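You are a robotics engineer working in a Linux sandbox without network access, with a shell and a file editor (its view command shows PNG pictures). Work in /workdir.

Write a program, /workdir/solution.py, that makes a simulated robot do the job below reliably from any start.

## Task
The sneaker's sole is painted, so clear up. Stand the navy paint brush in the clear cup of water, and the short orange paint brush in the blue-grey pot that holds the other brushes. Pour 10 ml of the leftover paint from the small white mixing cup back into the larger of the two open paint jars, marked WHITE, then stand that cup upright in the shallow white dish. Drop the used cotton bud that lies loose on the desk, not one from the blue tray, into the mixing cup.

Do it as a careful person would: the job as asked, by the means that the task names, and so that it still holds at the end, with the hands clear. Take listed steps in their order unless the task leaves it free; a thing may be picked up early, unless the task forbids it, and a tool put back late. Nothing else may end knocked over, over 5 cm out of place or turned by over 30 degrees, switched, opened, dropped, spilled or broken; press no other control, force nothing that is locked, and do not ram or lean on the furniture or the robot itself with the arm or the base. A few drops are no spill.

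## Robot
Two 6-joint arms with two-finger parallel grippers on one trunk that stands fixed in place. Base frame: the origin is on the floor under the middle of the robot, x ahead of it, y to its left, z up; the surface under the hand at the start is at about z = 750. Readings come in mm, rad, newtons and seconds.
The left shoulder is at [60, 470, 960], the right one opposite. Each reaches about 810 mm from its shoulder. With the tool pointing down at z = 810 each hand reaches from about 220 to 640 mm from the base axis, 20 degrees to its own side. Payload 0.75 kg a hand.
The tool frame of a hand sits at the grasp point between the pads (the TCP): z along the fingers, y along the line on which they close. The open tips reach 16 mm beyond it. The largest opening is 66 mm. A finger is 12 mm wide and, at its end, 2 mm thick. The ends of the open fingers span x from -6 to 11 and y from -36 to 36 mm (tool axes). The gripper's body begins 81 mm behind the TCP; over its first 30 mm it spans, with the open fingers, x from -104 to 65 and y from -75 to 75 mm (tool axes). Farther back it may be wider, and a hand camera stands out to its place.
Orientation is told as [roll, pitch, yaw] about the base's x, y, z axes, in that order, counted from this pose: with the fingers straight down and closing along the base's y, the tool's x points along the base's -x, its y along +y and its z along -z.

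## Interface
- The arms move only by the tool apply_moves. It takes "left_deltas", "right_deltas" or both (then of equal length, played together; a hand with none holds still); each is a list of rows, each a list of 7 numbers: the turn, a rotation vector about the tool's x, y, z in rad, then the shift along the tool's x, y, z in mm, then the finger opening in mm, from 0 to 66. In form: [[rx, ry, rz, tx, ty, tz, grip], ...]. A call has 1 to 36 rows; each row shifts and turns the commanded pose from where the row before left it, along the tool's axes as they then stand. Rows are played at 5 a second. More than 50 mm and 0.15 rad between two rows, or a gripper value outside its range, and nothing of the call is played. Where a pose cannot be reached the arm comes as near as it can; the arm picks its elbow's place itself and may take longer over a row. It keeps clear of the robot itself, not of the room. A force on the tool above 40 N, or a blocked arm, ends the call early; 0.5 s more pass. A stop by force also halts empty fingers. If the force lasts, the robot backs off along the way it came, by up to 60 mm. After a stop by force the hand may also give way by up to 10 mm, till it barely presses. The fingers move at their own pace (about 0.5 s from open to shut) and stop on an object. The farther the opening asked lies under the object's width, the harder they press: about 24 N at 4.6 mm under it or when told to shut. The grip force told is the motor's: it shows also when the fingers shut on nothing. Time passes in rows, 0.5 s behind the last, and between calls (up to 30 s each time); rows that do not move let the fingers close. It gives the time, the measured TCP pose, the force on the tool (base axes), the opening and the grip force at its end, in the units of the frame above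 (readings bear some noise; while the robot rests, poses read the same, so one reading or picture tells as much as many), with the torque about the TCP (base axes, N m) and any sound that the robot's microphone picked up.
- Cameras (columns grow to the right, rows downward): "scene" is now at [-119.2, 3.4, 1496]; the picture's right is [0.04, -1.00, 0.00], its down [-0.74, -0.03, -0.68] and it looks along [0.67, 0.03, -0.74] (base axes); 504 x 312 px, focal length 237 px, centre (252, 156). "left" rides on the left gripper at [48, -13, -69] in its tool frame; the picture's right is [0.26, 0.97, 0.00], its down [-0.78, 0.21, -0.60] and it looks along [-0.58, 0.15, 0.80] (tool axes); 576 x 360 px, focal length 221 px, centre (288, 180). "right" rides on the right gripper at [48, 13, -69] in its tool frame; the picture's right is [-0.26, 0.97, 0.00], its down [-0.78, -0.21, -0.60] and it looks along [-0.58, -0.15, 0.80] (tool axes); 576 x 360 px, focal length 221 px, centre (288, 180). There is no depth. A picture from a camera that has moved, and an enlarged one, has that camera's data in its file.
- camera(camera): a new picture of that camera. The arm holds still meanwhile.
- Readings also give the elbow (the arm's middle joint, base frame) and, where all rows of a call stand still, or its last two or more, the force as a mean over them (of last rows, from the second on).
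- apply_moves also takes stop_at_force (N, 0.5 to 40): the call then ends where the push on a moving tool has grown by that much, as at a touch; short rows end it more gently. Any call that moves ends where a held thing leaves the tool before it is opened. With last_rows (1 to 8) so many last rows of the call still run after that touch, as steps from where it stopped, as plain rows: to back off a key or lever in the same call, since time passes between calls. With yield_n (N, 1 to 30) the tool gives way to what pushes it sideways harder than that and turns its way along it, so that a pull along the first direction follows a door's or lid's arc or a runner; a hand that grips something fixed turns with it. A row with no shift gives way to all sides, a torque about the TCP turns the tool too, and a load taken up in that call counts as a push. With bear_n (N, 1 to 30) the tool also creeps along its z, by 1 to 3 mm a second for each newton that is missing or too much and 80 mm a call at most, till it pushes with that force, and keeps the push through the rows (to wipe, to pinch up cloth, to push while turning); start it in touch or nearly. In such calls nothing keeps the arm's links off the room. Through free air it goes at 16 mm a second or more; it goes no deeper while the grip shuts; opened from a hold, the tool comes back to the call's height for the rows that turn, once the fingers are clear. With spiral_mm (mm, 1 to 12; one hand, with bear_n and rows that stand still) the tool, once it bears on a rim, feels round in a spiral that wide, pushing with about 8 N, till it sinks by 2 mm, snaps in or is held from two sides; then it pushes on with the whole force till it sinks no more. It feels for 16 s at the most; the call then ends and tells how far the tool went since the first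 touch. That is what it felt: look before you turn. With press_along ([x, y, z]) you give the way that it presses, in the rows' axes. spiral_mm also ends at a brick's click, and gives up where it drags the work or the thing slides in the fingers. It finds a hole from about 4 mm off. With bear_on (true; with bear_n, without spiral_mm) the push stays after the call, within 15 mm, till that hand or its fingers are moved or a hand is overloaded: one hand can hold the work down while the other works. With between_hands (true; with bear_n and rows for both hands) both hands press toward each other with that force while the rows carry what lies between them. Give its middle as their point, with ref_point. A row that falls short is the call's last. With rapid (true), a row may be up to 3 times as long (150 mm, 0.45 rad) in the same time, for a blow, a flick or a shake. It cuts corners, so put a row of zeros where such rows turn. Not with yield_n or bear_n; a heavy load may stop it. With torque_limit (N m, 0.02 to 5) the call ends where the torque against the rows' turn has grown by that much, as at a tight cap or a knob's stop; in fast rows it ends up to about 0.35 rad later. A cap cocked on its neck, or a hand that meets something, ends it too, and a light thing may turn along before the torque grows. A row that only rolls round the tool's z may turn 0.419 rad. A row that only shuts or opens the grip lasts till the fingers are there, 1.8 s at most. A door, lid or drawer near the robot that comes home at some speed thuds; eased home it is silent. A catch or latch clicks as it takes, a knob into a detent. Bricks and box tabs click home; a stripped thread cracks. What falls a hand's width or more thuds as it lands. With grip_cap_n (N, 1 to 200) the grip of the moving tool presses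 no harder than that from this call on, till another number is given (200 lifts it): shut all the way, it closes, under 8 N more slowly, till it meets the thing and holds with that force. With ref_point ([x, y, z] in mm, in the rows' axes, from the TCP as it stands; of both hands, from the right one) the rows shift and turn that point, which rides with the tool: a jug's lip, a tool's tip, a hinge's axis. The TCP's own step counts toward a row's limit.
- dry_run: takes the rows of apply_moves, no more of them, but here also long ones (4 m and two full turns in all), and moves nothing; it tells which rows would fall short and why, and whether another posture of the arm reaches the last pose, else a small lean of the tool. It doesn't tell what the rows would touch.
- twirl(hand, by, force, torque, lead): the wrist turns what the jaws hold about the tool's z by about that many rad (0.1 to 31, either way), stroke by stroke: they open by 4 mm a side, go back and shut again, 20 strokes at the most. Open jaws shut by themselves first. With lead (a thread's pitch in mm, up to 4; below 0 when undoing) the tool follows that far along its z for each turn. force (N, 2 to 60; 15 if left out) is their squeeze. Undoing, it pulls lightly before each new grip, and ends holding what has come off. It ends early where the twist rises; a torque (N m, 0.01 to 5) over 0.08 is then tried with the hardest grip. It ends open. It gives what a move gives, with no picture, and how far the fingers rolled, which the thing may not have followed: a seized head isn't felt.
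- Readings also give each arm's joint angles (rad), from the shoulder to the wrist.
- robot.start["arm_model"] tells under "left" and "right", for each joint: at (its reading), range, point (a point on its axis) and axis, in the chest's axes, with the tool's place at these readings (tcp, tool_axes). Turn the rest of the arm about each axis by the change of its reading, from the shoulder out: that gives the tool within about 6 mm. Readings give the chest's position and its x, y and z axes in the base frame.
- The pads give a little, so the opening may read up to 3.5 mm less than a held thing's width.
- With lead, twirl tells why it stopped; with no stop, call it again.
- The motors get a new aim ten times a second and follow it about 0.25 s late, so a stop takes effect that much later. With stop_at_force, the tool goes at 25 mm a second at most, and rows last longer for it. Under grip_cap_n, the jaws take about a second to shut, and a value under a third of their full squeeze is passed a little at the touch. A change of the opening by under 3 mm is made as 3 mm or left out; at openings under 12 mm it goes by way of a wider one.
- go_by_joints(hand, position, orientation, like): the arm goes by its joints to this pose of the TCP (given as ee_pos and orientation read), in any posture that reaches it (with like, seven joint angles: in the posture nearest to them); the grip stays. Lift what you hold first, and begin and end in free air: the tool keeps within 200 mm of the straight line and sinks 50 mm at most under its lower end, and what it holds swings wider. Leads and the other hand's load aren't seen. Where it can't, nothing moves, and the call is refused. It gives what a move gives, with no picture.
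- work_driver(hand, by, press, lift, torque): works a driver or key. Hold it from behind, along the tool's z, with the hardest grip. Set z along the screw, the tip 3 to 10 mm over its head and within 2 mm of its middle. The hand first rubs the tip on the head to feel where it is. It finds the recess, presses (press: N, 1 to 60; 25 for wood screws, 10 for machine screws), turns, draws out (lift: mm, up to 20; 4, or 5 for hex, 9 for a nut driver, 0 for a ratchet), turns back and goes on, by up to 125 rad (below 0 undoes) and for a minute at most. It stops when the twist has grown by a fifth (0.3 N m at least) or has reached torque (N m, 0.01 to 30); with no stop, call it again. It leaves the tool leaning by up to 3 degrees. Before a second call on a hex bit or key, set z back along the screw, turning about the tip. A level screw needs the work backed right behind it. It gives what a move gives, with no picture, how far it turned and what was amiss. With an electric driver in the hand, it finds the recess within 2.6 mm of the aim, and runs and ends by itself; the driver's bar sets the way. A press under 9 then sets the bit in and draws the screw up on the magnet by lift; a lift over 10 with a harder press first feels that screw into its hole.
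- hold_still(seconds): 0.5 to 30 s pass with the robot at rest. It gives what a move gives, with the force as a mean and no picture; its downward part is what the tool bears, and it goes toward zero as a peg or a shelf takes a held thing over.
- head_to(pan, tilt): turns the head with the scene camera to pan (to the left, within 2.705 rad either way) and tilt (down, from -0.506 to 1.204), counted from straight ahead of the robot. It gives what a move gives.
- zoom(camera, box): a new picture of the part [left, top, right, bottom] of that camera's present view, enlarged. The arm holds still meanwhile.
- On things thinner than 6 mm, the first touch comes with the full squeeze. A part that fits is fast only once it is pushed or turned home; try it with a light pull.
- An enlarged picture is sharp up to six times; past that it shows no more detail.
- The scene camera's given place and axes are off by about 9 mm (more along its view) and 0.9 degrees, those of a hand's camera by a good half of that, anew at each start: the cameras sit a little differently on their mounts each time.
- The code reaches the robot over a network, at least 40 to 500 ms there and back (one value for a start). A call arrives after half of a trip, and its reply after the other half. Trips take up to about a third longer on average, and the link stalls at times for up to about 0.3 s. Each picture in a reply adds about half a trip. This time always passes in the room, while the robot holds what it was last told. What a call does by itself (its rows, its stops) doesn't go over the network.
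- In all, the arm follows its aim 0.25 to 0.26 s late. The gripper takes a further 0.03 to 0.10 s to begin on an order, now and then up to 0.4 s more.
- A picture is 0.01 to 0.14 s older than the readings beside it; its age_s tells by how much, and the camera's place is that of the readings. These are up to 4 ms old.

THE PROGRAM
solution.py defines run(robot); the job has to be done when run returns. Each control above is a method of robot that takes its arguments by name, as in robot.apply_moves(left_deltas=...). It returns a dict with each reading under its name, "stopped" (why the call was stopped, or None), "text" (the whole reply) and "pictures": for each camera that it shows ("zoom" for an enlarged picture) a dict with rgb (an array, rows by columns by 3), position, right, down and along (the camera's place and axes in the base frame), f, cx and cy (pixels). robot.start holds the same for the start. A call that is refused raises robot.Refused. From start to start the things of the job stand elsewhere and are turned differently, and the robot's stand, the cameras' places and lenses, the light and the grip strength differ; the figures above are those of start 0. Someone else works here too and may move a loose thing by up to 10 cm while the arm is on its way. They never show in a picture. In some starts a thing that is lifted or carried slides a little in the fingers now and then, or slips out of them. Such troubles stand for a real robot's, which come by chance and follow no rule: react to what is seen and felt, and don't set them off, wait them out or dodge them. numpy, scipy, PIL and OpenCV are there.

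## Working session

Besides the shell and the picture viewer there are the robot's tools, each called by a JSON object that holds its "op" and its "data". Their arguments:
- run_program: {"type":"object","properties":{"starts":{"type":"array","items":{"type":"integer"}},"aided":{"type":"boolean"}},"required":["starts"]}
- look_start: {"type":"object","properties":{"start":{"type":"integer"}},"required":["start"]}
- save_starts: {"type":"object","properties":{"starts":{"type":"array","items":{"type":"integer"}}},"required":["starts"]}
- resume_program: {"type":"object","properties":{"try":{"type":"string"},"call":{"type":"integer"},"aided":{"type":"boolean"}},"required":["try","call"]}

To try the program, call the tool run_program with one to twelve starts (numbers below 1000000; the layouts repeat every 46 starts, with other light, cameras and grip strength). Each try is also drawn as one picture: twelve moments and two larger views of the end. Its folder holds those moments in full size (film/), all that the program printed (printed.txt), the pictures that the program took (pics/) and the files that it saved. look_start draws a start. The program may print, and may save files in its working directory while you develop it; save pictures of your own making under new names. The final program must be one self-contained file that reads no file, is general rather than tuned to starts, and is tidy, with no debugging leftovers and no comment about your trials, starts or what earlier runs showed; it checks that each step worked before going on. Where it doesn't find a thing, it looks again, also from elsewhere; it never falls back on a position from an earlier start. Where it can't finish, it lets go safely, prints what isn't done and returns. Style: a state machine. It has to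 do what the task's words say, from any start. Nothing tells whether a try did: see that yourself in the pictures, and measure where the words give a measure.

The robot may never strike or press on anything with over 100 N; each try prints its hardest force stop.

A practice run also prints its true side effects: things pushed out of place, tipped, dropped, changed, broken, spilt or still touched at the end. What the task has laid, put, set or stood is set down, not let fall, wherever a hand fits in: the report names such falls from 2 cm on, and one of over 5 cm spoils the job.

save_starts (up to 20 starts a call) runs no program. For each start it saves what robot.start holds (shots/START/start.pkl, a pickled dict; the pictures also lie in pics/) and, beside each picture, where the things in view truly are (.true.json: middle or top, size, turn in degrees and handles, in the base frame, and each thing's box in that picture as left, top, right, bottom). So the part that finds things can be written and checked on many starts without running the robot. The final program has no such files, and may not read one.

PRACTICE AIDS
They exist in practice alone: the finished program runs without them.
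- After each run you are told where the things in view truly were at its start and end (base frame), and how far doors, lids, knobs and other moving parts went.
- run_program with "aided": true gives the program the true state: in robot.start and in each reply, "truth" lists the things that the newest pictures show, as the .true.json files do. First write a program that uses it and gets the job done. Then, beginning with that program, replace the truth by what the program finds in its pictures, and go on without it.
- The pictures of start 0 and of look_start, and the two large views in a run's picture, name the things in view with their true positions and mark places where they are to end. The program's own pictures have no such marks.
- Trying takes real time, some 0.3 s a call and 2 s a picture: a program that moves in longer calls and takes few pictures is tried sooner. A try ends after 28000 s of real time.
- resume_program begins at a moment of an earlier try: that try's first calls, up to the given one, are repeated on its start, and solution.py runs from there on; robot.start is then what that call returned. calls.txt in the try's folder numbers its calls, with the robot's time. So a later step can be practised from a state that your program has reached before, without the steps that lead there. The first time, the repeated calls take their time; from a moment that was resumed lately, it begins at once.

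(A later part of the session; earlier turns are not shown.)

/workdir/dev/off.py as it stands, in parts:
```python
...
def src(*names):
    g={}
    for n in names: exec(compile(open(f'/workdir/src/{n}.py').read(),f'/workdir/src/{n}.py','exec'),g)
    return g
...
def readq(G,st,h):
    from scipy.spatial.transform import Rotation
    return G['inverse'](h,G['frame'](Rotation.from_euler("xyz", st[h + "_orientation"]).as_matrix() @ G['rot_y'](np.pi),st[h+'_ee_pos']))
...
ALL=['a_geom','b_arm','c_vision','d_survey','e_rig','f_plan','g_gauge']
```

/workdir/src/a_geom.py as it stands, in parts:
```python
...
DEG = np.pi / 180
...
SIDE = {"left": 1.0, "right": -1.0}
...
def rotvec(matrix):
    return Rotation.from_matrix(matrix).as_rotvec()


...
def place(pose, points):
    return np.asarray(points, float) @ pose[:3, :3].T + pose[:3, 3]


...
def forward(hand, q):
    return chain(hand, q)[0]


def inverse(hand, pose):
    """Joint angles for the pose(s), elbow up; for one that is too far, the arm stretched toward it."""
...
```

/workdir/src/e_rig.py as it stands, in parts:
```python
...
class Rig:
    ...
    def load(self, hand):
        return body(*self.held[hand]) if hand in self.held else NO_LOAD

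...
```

```bash
cd /workdir && cat > tmp/tt.py <<'E'
# calls with the true place of a thing: run hand name from to
from off import *
G=src(*ALL); L=load(sys.argv[1]); h=sys.argv[2]; off=None
for i,(n,k,o) in enumerate(L):
    if 'left_ee_pos' in o: last=o
    if 'note' in o and 'tools' in o['note']: off=G['inverse'](h,o['note']['tools'][h])-readq(G,last,h)
    if int(sys.argv[4])<=i<=int(sys.argv[5]) and 'left_ee_pos' in o:
        T=G['forward'](h,readq(G,o,h)+off); t=[t for t in o.get('truth',[]) if sys.argv[3] in t['name']]
        print(i,n[:5],o['tag'][:24],len(k.get(h+'_deltas',[])),'t%.0f'%o['clock'],T[:3,3].round(),'F',np.round(o[h+'_contact_force']).astype(int),'w',o[h+'_grip_width'],o[h+'_gripper_force'],*([t[0]['centre'],t[0]['tilt'],G['place'](np.linalg.inv(T),t[0]['centre']).round()] if t else []),(o['stopped'] or '')[:60],[l for l in o['text'].split('\n') if 'sound' in l or 'heard' in l] or '')
E
./py tmp/tt.py 014_start0 left "mixing cup" 153 177; sed -n '/== pick:orange/,/== look_over:cup/p' runs/014_start2/dbg.txt | cut -c1-150
```

```text
153 hold_ pour:cup 0 t264 [446. 180. 833.] F [-3  6  3] w 49.8 9.2 [462.0, 201.0, 829.0] 75 [15. -4. 21.]  
154 apply pour:cup 22 t269 [497. 237. 846.] F [-16   9   0] w 49.6 9.6 [506.0, 252.0, 829.0] 35 [15. -5. 19.]  
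155 hold_ pour:cup/look/picture 0 t270 [497. 236. 846.] F [-16   9   1] w 49.8 8.8 [506.0, 252.0, 828.0] 35 [15. -5. 20.]  
158 apply pour:cup 23 t276 [502. 240. 839.] F [-21   7   1] w 49.8 8.9 [502.0, 248.0, 817.0] 1 [15. -6. 17.]  
159 apply stand_cup:cup 36 t283 [384. 275. 897.] F [12 -7 -4] w 49.6 9.1 [385.0, 280.0, 877.0] 2 [12.  5. 16.]  
160 apply stand_cup:cup 36 t291 [263. 309. 851.] F [ 0 -4  6] w 48.2 9.5 [265.0, 314.0, 836.0] 3 [ 3.  1. 15.]  
161 apply stand_cup:cup 2 t292 [264. 310. 833.] F [ 0 -3  6] w 48.2 9.4 [265.0, 315.0, 818.0] 3 [ 3.  1. 16.]  
162 hold_ stand_cup:cup/picture 0 t293 [263. 310. 832.] F [ 1 -1  7] w 48.2 8.9 [265.0, 315.0, 818.0] 3 [ 2.  1. 15.]  
164 apply stand_cup:cup 19 t298 [266. 302. 836.] F [ 7 -6 -6] w 48.0 8.4 [263.0, 299.0, 824.0] 35 [ 2.  1. 13.]  
165 apply stand_cup:cup 1 t299 [262. 305. 825.] F [-2  0  5] w 48.0 9.3 [259.0, 302.0, 813.0] 35 [ 3.  1. 13.]  
166 hold_ stand_cup:cup/look/pictu 0 t300 [262. 306. 825.] F [-1  0  4] w 48.0 9.5 [259.0, 303.0, 812.0] 35 [ 2.  1. 13.]  
169 apply stand_cup:cup 18 t305 [316. 395. 840.] F [0 2 4] w 48.0 9.2 [315.0, 401.0, 824.0] 0 [ 3.  3. 17.]  
170 hold_ stand_cup:cup/picture 0 t306 [316. 395. 840.] F [-1  2  4] w 48.0 9.4 [315.0, 402.0, 824.0] 0 [ 2.  4. 17.]  
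172 apply stand_cup:cup 7 t308 [315. 395. 809.] F [ 2 -1  7] w 48.0 9.1 [315.0, 401.0, 793.0] 1 [ 2.  3. 17.]  
173 apply stand_cup:cup 6 t310 [315. 394. 796.] F [ 2 -2  7] w 48.0 8.8 [314.0, 400.0, 780.0] 0 [ 2.  4. 16.]  
174 apply stand_cup:cup/set_grip 3 t312 [315. 394. 795.] F [ 2 -3  7] w 58.8 0.1 [315.0, 400.0, 780.0] 0 [ 2.  2. 16.]  
175 apply stand_cup:cup 5 t313 [314. 395. 807.] F [ 10  -5 -12] w 58.8 0.2 [314.0, 401.0, 792.0] 0 [ 2.  2. 16.]  
176 apply stand_cup:cup 8 t315 [315. 394. 852.] F [  0   1 -12] w 59.2 0.1 [315.0, 400.0, 837.0] 0 [ 2.  2. 16.]  
177 apply verify_cup:cup 19 t320 [315. 399. 866.] F [ 1 -2  6] w 60.2 0.0 [309.0, 405.0, 851.0] 21 [ 9.  4. 14.]  
== pick:orange t=149 call 81
   look r 2mm  +1 [-1. -1.]
   shut: width 0.0 force [-6.2 -4.9  6.9] toe z 4.8
   hold1 0.00 [-0.  0.  0.] [-0.  0.  0.] width 0.0  ('true', [18.0, -11.0, 48.0])
   !! Trouble('the orange brush is not in the hand')
== recover:orange t=182 call 93
== look_over:orange t=182 call 93
   cup [-1  1] jar [-1  2] dish [0 1] water [-2  0] pot [-3  0] orange [-3  1]
   grasp right  z [-0.29 -0.25 -0.93] y [ 0.25 -0.95  0.17] -1
== pick:orange t=193 call 102
   look r 2mm *orange 0.99/1.0 +0 [-1.2 -0.3]
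   shut: width 5.0 force [-4.8 -4.   8.2] toe z 0.8
   hold1 0.00 [-0.  0.  0.] [-0.  0.  0.] width 5.0  ('true', [2.0, -1.0, -0.0])
== insert:orange t=227 call 114
   look r 2mm  +3 
   watch 0.95/1.0/1.7
   hold2 0.72 [ 0.  -1.5 -0.4] [-1.2  0.   2.4] width 5.0  ('true', [2.0, 2.0, 3.0])
   watch 0.88/1.0/0.5
   MOVED 124 short orange paint brush [520.0, -290.0, 834.0] [520.0, -275.0, 821.0] t 252.8
== verify_stick:orange t=257 call 126
   look r 1mm  +2 [-0.5 -0.1]
   sticks 0.71[ 38.  33. 138.] 0.42[ 47.  21. 135.] 0.34[-51.   1. 135.]
== look_over:cup t=266 call 130
```

```bash
cd /workdir && grep -v "^   look\|MOVED" runs/014_start1/dbg.txt | cut -c1-130 | awk '/inspect_pot/,/gauge/' ; grep -v "^   look" runs/014_start1/dbg.txt | cut -c1-130 | awk '/verify_cup/,0'; grep -n "stopped\|stop" runs/014_start[15]/calls.txt | cut -c1-200
```

```text
== inspect_pot:navy t=58 call 37
   sticks 0.78[-72.   3. 169.] 0.78[-71.  -7. 170.] 0.34[-64.  -4. 178.]
== search:navy t=64 call 41 cotton bud
   buds 0.77[ 502. -363.] 0.76[553. -75.] 0.74[404.  63.] 0.55[492. -55.] 0.54[497. -22.] 0.52[237. 211.] 0.51[ 533. -297.] 0.51[6
   buds 
   buds 0.90[556. -83.]
   grasp right  z [ 0.64  0.   -0.77] y [0. 1. 0.] 1
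== pick:navy t=77 call 49
   !! Trouble('no clear way for the right arm')
== recover:navy t=77 call 49
== look_over:navy t=77 call 49
   cup [ 0 -1] jar [0 0] dish [1 1] water [-1 -2] pot [-4 -3] navy [-4 -3] orange [-2  0]
   grasp right  z [ 0.64  0.   -0.77] y [0. 1. 0.] 1
== pick:navy t=84 call 57
   shut: width 4.8 force [-8.2 -1.9 10.9] toe z -0.5
   hold1 0.86 [ 0.   0.5 -0.2] [ 1.9 -0.8  4. ] width 4.8  ('true', [-1.0, -3.0, 1.0])
== insert:navy t=107 call 69
   watch 0.96/1.0/0.0
   hold2 0.81 [ 0.2  1.8 -0. ] [ 0.3 -0.1  3.6] width 4.8  ('true', [1.0, 0.0, 3.0])
   watch 1.00/1.0/0.0
   hold2 0.81 [ 0.  -0.2 -0. ] [-0.1 -0.1  0.7] width 4.8  ('true', [-0.0, 1.0, -1.0])
   watch 0.97/1.0/2.7
== verify_stick:navy t=129 call 83
   sticks 0.85[-79. -37. 174.] 0.14[-67. -56. 174.] 0.11[-18.  75. 185.]
== look_over:orange t=135 call 87
   cup [2 3] jar [1 4] dish [2 5] water [1 2] pot [-2  0] orange [0 4]
   grasp right  z [-0.64  0.   -0.77] y [-0. -1.  0.] -1
== pick:orange t=140 call 95
   shut: width 5.3 force [-0.9 -2.2  0.5] toe z 0.0
   shut: width 5.3 force [-0.9 -2.2  0.5] toe z 0.0
   hold1 0.00 [ 0. -0.  0.] [-0.  0.  0.] width 5.3  ('true', [5.0, -0.0, -3.0])
== insert:orange t=166 call 107
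   watch 0.96/1.0/1.4
   hold2 0.70 [0.8 3.2 0.8] [ 0.4 -0.3 -1.9] width 5.3  ('true', [6.0, -2.0, -1.0])
   watch 0.97/0.5/3.2
== verify_stick:orange t=186 call 117
   sticks 0.71[ 47. -20. 136.] 0.55[ 38. -30. 141.] 0.30[ 50. -13. 134.]
== look_over:cup t=193 call 121
   cup [1 3] jar [1 4] dish [2 5] water [0 2] pot [-3  0]
== gauge:cup t=197 call 129
== verify_cup:cup t=312 call 192
   level cupd [ 0.39 20.2 ]
== look_over:bud t=317 call 196
   jar [2 2] cupd [4 2] water [1 0] pot [-2 -1]
   grasp right  z [ 0.45  0.54 -0.71] y [-0.77  0.64  0.  ] 1
== pick:bud t=322 call 204
   shut: width 0.0 force [6.1 3.3 1.3] toe z 1.9
   shut: width 0.0 force [6.1 3.3 1.3] toe z 1.9
   hold1 0.80 [-0.8 23.8 -0.5] [ 4.9 -0.4 -0.4] width 0.0  ('true', [51.0, -6.0, 51.0])
== insert:bud t=347 call 218
   watch 1.00/0.8/1.4
   hold2 0.35 [  0.2 -29.7   0.2] [-7.2 -0.1 -0.2] width 0.0  ('true', [-316.0, 215.0, -182.0])
   !! Trouble('the cotton bud is not in the hand')
== recover:bud t=360 call 224
== look_over:bud t=360 call 224
   jar [2 3] cupd [4 2] water [1 1] pot [-3 -1]
== search:bud t=367 call 232 cotton bud
   buds 0.79[ 503. -371.] 0.73[558. -79.] 0.58[363.  64.] 0.53[ 538. -304.] 0.53[323.  77.] 0.52[622. 361.] 0.50[508. -27.]
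   buds 0.90[560. -78.]
   grasp right  z [ 0.61  0.35 -0.71] y [-0.5   0.87  0.  ] 1
== pick:bud t=377 call 236
   MOVED 243 cotton bud [556.0, -80.0, 752.0] [550.0, -72.0, 754.0] t 392.6
   shut: width 3.8 force [-11.5  -7.7  11.5] toe z -2.3
   hold1 0.48 [ 0.  -0.1  0. ] [-1.5  0.  -0.1] width 3.8  ('true', [-8.0, 0.0, 4.0])
== insert:bud t=396 call 246
   watch 0.97/1.0/1.4
   hold2 0.42 [0.  8.2 0. ] [-3.   0.3  2.5] width 3.8  ('true', [-4.0, -3.0, 1.0])
   watch 0.99/1.0/1.4
   hold2 0.43 [ 0.8 -4.7  0.5] [-1.9 -0.4  3.6] width 3.8  ('true', [-6.0, -3.0, -0.0])
   watch 0.97/0.7/1.9
   MOVED 265 cotton bud [264.0, 197.0, 802.0] [272.0, 195.0, 800.0] t 420.8
== verify_stick:bud t=425 call 267
   sticks 0.63[-21. -27.  66.] 0.51[33. -6. 65.] 0.48[-13. -32.  69.]
== look_over t=433 call 271
   jar [2 2] cupd [4 2] water [1 0] pot [-3 -1]
```

```bash
cd /workdir && cat > tmp/ps.py <<'E'
from off import *
G=src(*ALL); globals().update(G)
for run in sys.argv[1:]:
    L=load(run); off={}
    for i,(n,k,o) in enumerate(L):
        if 'bear_n' in k:
            h='left' if 'left_deltas' in k else 'right'
            def T(o): return forward(h,readq(G,o,h)+off[h])
            def toe(o): return place(T(o),[[x,y*o[h+'_grip_width']/2,16] for x in(-5.5,8.3) for y in(-1,1)])[:,2].min()-750
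            a,b=T(last),T(o); j=i+1
            while 'left_ee_pos' not in L[j][2] or 'leave' in L[j][2]['tag'] or 'set_grip' in L[j][2]['tag']: j+=1
            print(run[-2:],i,o['tag'][5:10],'tilt %3.0f bank %3.0f'%(np.degrees(np.arcsin(-a[2,0])),np.degrees(np.arcsin(a[2,1]))),'toe %.1f>%.1f'%(toe(last),toe(o)),'d',((b-a)[:3,3]@a[:3,:3]).round(1),'rot',(rotvec(a[:3,:3].T@b[:3,:3])/DEG).round(1),'F',np.round(last[h+'_contact_force']).astype(int),np.round(o[h+'_contact_force']).astype(int),'w',o[h+'_grip_width'],(o['stopped'] or '')[11:17],(o['stopped'] or '').split('limit')[-1][:9])
            if o['stopped'] or o[h+'_grip_width']==0: print('      ',[l for l in o['text'].split('\n') if ':' not in l[:22] or 'bear' in l or 'push' in l][:3])
        if 'left_ee_pos' in o: last=o
        if 'note' in o and 'tools' in o['note']:
            for hh in SIDE: off[hh]=inverse(hh,o['note']['tools'][hh])-readq(G,last,hh)
E
./py tmp/ps.py 014_start{0,1,2,4,5,6} 013_start3 | cut -c1-330
```

```text
t0 55 navy/ tilt  40 bank  -0 toe 4.7>-0.1 d [ 3.  -3.1  3.7] rot [ 0.3 -0.2 -0.2] F [-10   0   7] [-8 -2 11] w 4.8  
t0 87 orang tilt  10 bank   0 toe 4.8>-0.5 d [ 1.2 -0.8  5.2] rot [ 0.2 -0.  -0.3] F [-1 -6  4] [-2 -6  9] w 5.0  
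t0 410 bud/p tilt  -0 bank  10 toe 4.2>-1.3 d [-0.3 -0.4  7.3] rot [-0.6 -0.  -0.1] F [ 5 -4  5] [-4  4  9] w 3.8  
t1 65 navy/ tilt  40 bank  -0 toe 5.0>-0.5 d [ 3.3 -1.6  4.3] rot [ 0.2 -0.1 -0.1] F [-8 -1  7] [-8 -2 11] w 4.8  
t1 102 orang tilt  40 bank  -0 toe 6.8>0.6 d [2.7 1.6 6. ] rot [-0.1 -0.7 -0.1] F [0 0 5] [3 2 0] w 8.6 row 23  at 40 N 
       ["right joints allow a turn about the tool's z of: [5.411, -0.698]", 'stopped in row 23 (right hand): the force on the tool passed its limit at 40 N (the readings are from after the stop); the commanded pose is now the measured one']
t1 213 bud/p tilt  45 bank   0 toe 4.7>1.3 d [ 0.9 -4.6  3.9] rot [ 0.5 -1.  -0.2] F [-15  -8   6] [9 3 0] w 10.0 row 23  at 40 N 
       ["right joints allow a turn about the tool's z of: [4.712, -1.222]", 'stopped in row 23 (right hand): the force on the tool passed its limit at 40 N (the readings are from after the stop); the commanded pose is now the measured one']
t1 242 bud/p tilt  45 bank   0 toe 5.6>-2.3 d [ 4.8 -3.3  6.5] rot [ 0.6 -1.2  0.1] F [-6 -2  6] [-12  -8  12] w 3.8  
t2 55 navy/ tilt  20 bank -10 toe 3.3>1.2 d [ 0.6 -0.3  3.8] rot [ 0.1 -0.3 -0.1] F [1 4 6] [-1  0 13] w 4.6  
t2 88 orang tilt  19 bank  10 toe 2.0>5.2 d [ 0.2 -0.2 -1.4] rot [ 0.2 -0.3  0.4] F [3 3 5] [-6 -5  7] w 0.0  
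       ["right joints allow a turn about the tool's z of: [5.411, -0.524]"]
t2 110 orang tilt  20 bank  10 toe 2.7>0.7 d [ 2.5 -2.3  2.6] rot [ 0.2  0.4 -0.1] F [-9 -9  6] [-5 -4  8] w 5.0  
t2 222 bud/p tilt  40 bank  -0 toe 2.7>1.6 d [-0.9 -2.8  2.3] rot [-0.  -0.5 -0.1] F [-15  18   6] [-15  16   9] w 3.6  
t4 51 navy/ tilt -30 bank   0 toe 4.1>-1.7 d [-2.7 -0.1  5.2] rot [0.  0.  0.4] F [-2 -1  5] [ 1  2 11] w 4.8  
t4 90 orang tilt  39 bank  10 toe 1.9>2.0 d [ 1.2 -1.3  0.8] rot [0.6 0.  0.6] F [4 2 6] [ 1  0 10] w 4.8  
t5 57 navy/ tilt  30 bank   0 toe 4.3>-2.3 d [ 2.4 -3.1  6.3] rot [ 0.6 -0.8 -0.1] F [ -6 -10   4] [ 1 -2  0] w 15.8 row 23  at 54 N 
       ["right joints allow a turn about the tool's z of: [0.698, -5.411]", 'stopped in row 23 (right hand): the force on the tool passed its limit at 54 N (the readings are from after the stop); the commanded pose is now the measured one']
t5 98 orang tilt  20 bank  10 toe 1.9>-2.0 d [ 0.9 -1.7  5.3] rot [ 0.1 -0.6 -0.3] F [4 6 5] [ -8 -14   9] w 5.0  
t5 206 bud/p tilt  30 bank   0 toe 4.3>3.9 d [0.3 2.5 0.3] rot [-0.4 -0.1  0.3] F [-12   8   5] [-15   9   8] w 4.0  
t6 97 orang tilt   0 bank   0 toe 3.5>-2.8 d [ 0.5 -0.7  6.4] rot [0.1 0.1 0. ] F [-1 -1  5] [-4 -8  9] w 5.2  
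t6 208 bud/p tilt  40 bank  -1 toe 3.5>0.9 d [2.3 2.8 1.6] rot [-0.2 -0.3 -0.2] F [ 1 -1  3] [-8  6 10] w 3.7  
t3 56 navy/ tilt  10 bank  -0 toe 4.6>0.0 d [ 0.8 -0.2  4.6] rot [-0.  -0.1 -0.1] F [2 2 7] [-2 -2 12] w 4.9  
t3 93 orang tilt -20 bank   0 toe 4.7>-1.0 d [-0.3  1.3  6. ] rot [-0.   0.4 -0.3] F [-1 -1  3] [0 0 9] w 5.5  
t3 250 bud/p tilt -30 bank  -0 toe 2.9>-0.8 d [-1.4  1.4  3.5] rot [-0.1  0.5  0. ] F [ 2 -3  4] [-1  0  9] w 3.9  
```

```bash
cd /workdir && ls && wc src/*.py && cat mk && cat src/a_geom.py src/b_arm.py
```

```text
dev
mk
old
pics
py
runs
shots
solution.py
src
start0
tmp
  155   731  5356 src/a_geom.py
  116   610  5555 src/b_arm.py
  406  2736 20347 src/c_vision.py
  199  1257 10729 src/d_survey.py
  355  2215 18775 src/e_rig.py
  185  1372 10132 src/f_plan.py
  101   890  6838 src/g_gauge.py
  467  2147 20608 src/h_job.py
 1984 11958 98340 total
#!/bin/bash
cd /workdir; cat src/[a-h]_*.py "$@" > solution.py
"""Clears up the painting desk: brushes away, 10 ml of paint back, cup into the dish, bud into the cup.

The arms' readings are some degrees off, so every picture also refines a model of the arms and
cameras (Survey), and every move is planned in that model.  Lengths are in mm, angles in rad.
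"""
import copy
import itertools
from dataclasses import dataclass
from functools import partial

import cv2
import numpy as np
from scipy.ndimage import binary_dilation, gaussian_filter1d, label, map_coordinates
from scipy.optimize import brentq, minimize
from scipy.spatial.transform import Rotation

DEG = np.pi / 180
DESK = 750.0
AHEAD, UP = np.array([1.0, 0.0, 0.0]), np.array([0.0, 0.0, 1.0])
COMPASS = np.arange(0, 360, 15) * DEG
SIDE = {"left": 1.0, "right": -1.0}


class Trouble(Exception):
    """A step did not work out."""


# ---------------------------------------------------------------------------- geometry

def unit(v):
    return v / np.linalg.norm(v, axis=-1, keepdims=True)


def heading(angle):
    """Level unit vector(s) at this angle from the base's x."""
    return np.stack([np.cos(angle), np.sin(angle), np.zeros_like(angle, float)], -1)


def bearing(vector):
    return np.arctan2(vector[..., 1], vector[..., 0])


def rot(vector):
    return Rotation.from_rotvec(vector).as_matrix()


def rotvec(matrix):
    return Rotation.from_matrix(matrix).as_rotvec()


def rot_z(angle):
    axes = np.zeros(np.shape(angle) + (3, 3))
    axes[..., 0, 0] = axes[..., 1, 1] = np.cos(angle)
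    axes[..., 1, 0], axes[..., 0, 1], axes[..., 2, 2] = np.sin(angle), -np.sin(angle), 1
    return axes


def rot_y(angle):
    axes = np.zeros(np.shape(angle) + (3, 3))
    axes[..., 0, 0] = axes[..., 2, 2] = np.cos(angle)
    axes[..., 0, 2], axes[..., 2, 0], axes[..., 1, 1] = np.sin(angle), -np.sin(angle), 1
    return axes


def frame(axes, origin, own=(0, 0, 0)):
    """The pose(s) with these axes whose point `own` lies at `origin`."""
    origin = origin - (axes @ np.asarray(own, float)[..., None])[..., 0]
    pose = np.zeros(origin.shape[:-1] + (4, 4))
    pose[..., :3, :3], pose[..., :3, 3], pose[..., 3, 3] = axes, origin, 1
    return pose


def place(pose, points):
    return np.asarray(points, float) @ pose[:3, :3].T + pose[:3, 3]


def shifted(pose, shift):
    return frame(pose[..., :3, :3], pose[..., :3, 3] + shift)


def combinations(*values):
    """One flat array for each list of values, which together hold every combination."""
    return [column.ravel() for column in np.meshgrid(*values, indexing="ij")]


def turned(pose, turn, pivot):
    return frame(rot(turn), pivot, pivot) @ pose


def gap(a, b):
    """Distance and angle between two poses."""
    return np.linalg.norm(a[:3, 3] - b[:3, 3]), np.linalg.norm(rotvec(a[:3, :3].T @ b[:3, :3]))


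def between(a, b, shares):
    turn = rotvec(b[:3, :3] @ a[:3, :3].T)
    return [frame(rot(s * turn) @ a[:3, :3], a[:3, 3] + s * (b[:3, 3] - a[:3, 3])) for s in shares]


def tool_axes(yaw, tilt=0.0):
    """Fingers down, the camera on the side opposite to `yaw`; `tilt` lowers the camera's side."""
    return rot_z(yaw) @ rot_y(np.pi - tilt)


# ---------------------------------------------------------------------------- kinematics

UPPER_ARM = np.array([59.6, 0.0, 300.0])
FOREARM, WRIST_TO_TCP = 300.0, 199.8
JOINT_LOW = np.array([-2.0, -1.6, 0.5, -2.0, 0.3, -2.85])
JOINT_HIGH = np.array([2.0, 1.1, 2.85, 2.0, 2.05, 2.85])


def shoulder(hand):
    return np.array([60.0, 470.0 * SIDE[hand], 960.0])


def chain(hand, q):
    """The tool's pose, each joint's axis and a point on that axis."""
    sign = -SIDE[hand]
    base = rot_z(sign * q[0])
    upper = base @ rot_y(q[1])
    fore = upper @ rot_y(q[2])
    rolled = fore @ rot_z(sign * q[3])
    bent = rolled @ rot_y(q[4])
    elbow = shoulder(hand) + upper @ UPPER_ARM
    wrist = elbow + FOREARM * fore[:, 2]
    axes = np.array([sign * UP, base[:, 1], base[:, 1], sign * fore[:, 2], rolled[:, 1], sign * bent[:, 2]])
    points = np.array([shoulder(hand), shoulder(hand), elbow, wrist, wrist, wrist])
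    return frame(bent @ rot_z(sign * q[5]), wrist + WRIST_TO_TCP * bent[:, 2]), axes, points


def forward(hand, q):
    return chain(hand, q)[0]


def inverse(hand, pose):
    """Joint angles for the pose(s), elbow up; for one that is too far, the arm stretched toward it."""
    sign = -SIDE[hand]
    wrist = pose[..., :3, 3] - WRIST_TO_TCP * pose[..., :3, 2] - shoulder(hand)
    span, upper = np.linalg.norm(wrist, axis=-1), np.linalg.norm(UPPER_ARM)
    swing = bearing(wrist)
    slope = np.arccos(wrist[..., 2] / span)
    at_shoulder = np.arccos(np.clip((upper ** 2 + span ** 2 - FOREARM ** 2) / (2 * upper * span), -1, 1))
    at_wrist = np.arccos(np.clip((FOREARM ** 2 + span ** 2 - upper ** 2) / (2 * FOREARM * span), -1, 1))
    lift = slope - at_shoulder - np.arctan2(UPPER_ARM[0], UPPER_ARM[2])
    rest = rot_y(-slope - at_wrist) @ rot_z(-swing) @ pose[..., :3, :3]
    return np.stack([sign * swing, lift, slope + at_wrist - lift, sign * np.arctan2(rest[..., 1, 2], rest[..., 0, 2]),
                     np.arccos(np.clip(rest[..., 2, 2], -1, 1)), sign * np.arctan2(rest[..., 2, 1], -rest[..., 2, 0])], -1)


def joint_room(q):
    """How far the joints are from the ends of the range in use; below zero outside it."""
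    return np.minimum(q - JOINT_LOW, JOINT_HIGH - q).min(-1)


# ---------------------------------------------------------------------------- motion

OPEN = 66.0
FRICTION_LAG = DEG * np.array([[-0.25, -0.65, -0.45, -0.2, -0.2, -0.2],   # reading minus command, rising
                               [0.25, 1.5, 0.5, 0.2, 0.2, 0.2]])          # the same, falling
LEARNING = np.array([0.3, 0.8, 0.5, 0.3, 0.3, 0.3])                       # share of a new lag that is taken over


class Arm:
    """Drives one arm to wanted joint readings, leading each joint by what its friction takes."""

    def __init__(self, robot, hand):
        self.robot, self.hand = robot, hand
        self.grip = OPEN
        self.lag = FRICTION_LAG.copy()
        self.falling = np.zeros(6, int)
        self.take(robot.start)
        self.aim = self.pose

    def take(self, reply):
        hand = self.hand
        axes = Rotation.from_euler("xyz", reply[hand + "_orientation"]).as_matrix() @ rot_y(np.pi)
        self.pose = frame(axes, reply[hand + "_ee_pos"])
        self.q = inverse(hand, self.pose)
        self.force = np.array(reply[hand + "_contact_force"])
        self.width = reply[hand + "_grip_width"]
        self.clock = reply["clock"]

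    def rest(self, seconds=0.5):
        self.take(self.robot.hold_still(seconds=seconds))

    def go_afresh(self, pose):
        """Goes to a pose that is given outright, after which the commanded pose is known exactly."""
        angles = Rotation.from_matrix(pose[:3, :3] @ rot_y(np.pi)).as_euler("xyz")
        self.take(self.robot.go_by_joints(hand=self.hand, position=pose[:3, 3].tolist(), orientation=angles.tolist(),
                                          like=np.insert(inverse(self.hand, pose), 2, 0).tolist()))
        self.aim = pose

    def send(self, rows, **options):
        reply = self.robot.apply_moves(**{self.hand + "_deltas": rows}, **options)
        self.take(reply)
        if reply["stopped"]:
            self.aim = self.pose
            raise Trouble(f"the {self.hand} arm was stopped: {reply['stopped']}")
        if "out of reach" in reply["text"]:
            self.go_afresh(self.pose)
            raise Trouble(f"the {self.hand} arm fell short of a pose")

    def play(self, aims, **options):
        """Sends the commanded poses as rows."""
        rows = []
        for aim in aims:
            distance, angle = gap(self.aim, aim)
            count = int(max(distance / 48, angle / 0.145)) + 1
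            for pose in between(self.aim, aim, np.arange(1, count + 1) / count):
                step = np.linalg.inv(self.aim) @ pose
                rows.append([*map(float, rotvec(step[:3, :3])), *map(float, step[:3, 3]), float(self.grip)])
                self.aim = pose
        for first in range(0, len(rows), 36):
            self.send(rows[first:first + 36], **options)

    def follow(self, path, slack=0.25 * DEG):
        """Moves through the joint readings in `path`, a row for each; no joint turns back for less than `slack`."""
        command, expected = inverse(self.hand, self.aim), self.q.copy()
        lag, joints, driven, aims = self.lag.copy(), np.arange(6), np.zeros(6, bool), []
        short = np.abs(np.array(path) - self.q).max(0) < 3 * DEG
        lag[self.falling[short], joints[short]] = self.trailing()[short]
        for q in path:
            falling = q < expected
            moves = np.abs(q - expected) > np.where(falling == self.falling, 0.1 * DEG, slack)
            self.falling[moves], expected[moves] = falling[moves], q[moves]
            command[moves] = (q - lag[self.falling, joints])[moves]
            driven |= moves
            aims.append(forward(self.hand, command))
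        self.play(aims)
        self.lag[self.falling, joints] += driven * LEARNING * (self.trailing() - self.lag[self.falling, joints])

    def trailing(self):
        """Each joint's reading less its command, as far as friction and weight can account for it."""
        usual = FRICTION_LAG[self.falling, range(6)]
        return np.clip(self.q - inverse(self.hand, self.aim), usual - 1.5 * DEG, usual + 1.5 * DEG)

    def settle(self, q, within):
        for _ in range(3):
            distance, angle = gap(self.pose, forward(self.hand, q))
            if distance < within and angle < within * 0.5 * DEG:
                return
            self.follow([q])

    def set_grip(self, opening, **options):
        self.grip = opening
        self.play([self.aim] * 3, **options)

    def press_and_shut(self):
        """Feels down to the desk and shuts the fingers on it."""
        before, rows = self.pose, [[0.0] * 6 + [self.grip]] * 22 + [[0.0] * 7] * 6
        self.grip = 0.0
        try:
            self.send(rows, bear_n=3, press_along=(-self.pose[2, :3]).tolist(), grip_cap_n=200)
            self.aim = shifted(self.aim, (self.pose[2, 3] - before[2, 3]) * UP)
        except Trouble:   # after a stop the fingers barely touch the desk, and have halted
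            self.set_grip(0.0)


def paced(hand, path, step):
    """Resamples a joint path into rows of at most `step` mm that start and end gently."""
    path = np.array(path)
    poses = [forward(hand, q) for q in path]
    lengths = [max(d, 300 * a, 1e-6) for d, a in itertools.starmap(gap, itertools.pairwise(poses))]
    reach = np.r_[0, np.cumsum(lengths)]
    count = int(reach[-1] / step) + (3 if reach[-1] > step / 2 else 1)
    speed = np.minimum(1, np.minimum(np.arange(1, count + 1), np.arange(count, 0, -1)) / 2.5)
    stops = np.cumsum(speed) / speed.sum() * reach[-1]
    return np.stack([np.interp(stops, reach, joint) for joint in path.T], 1)
```

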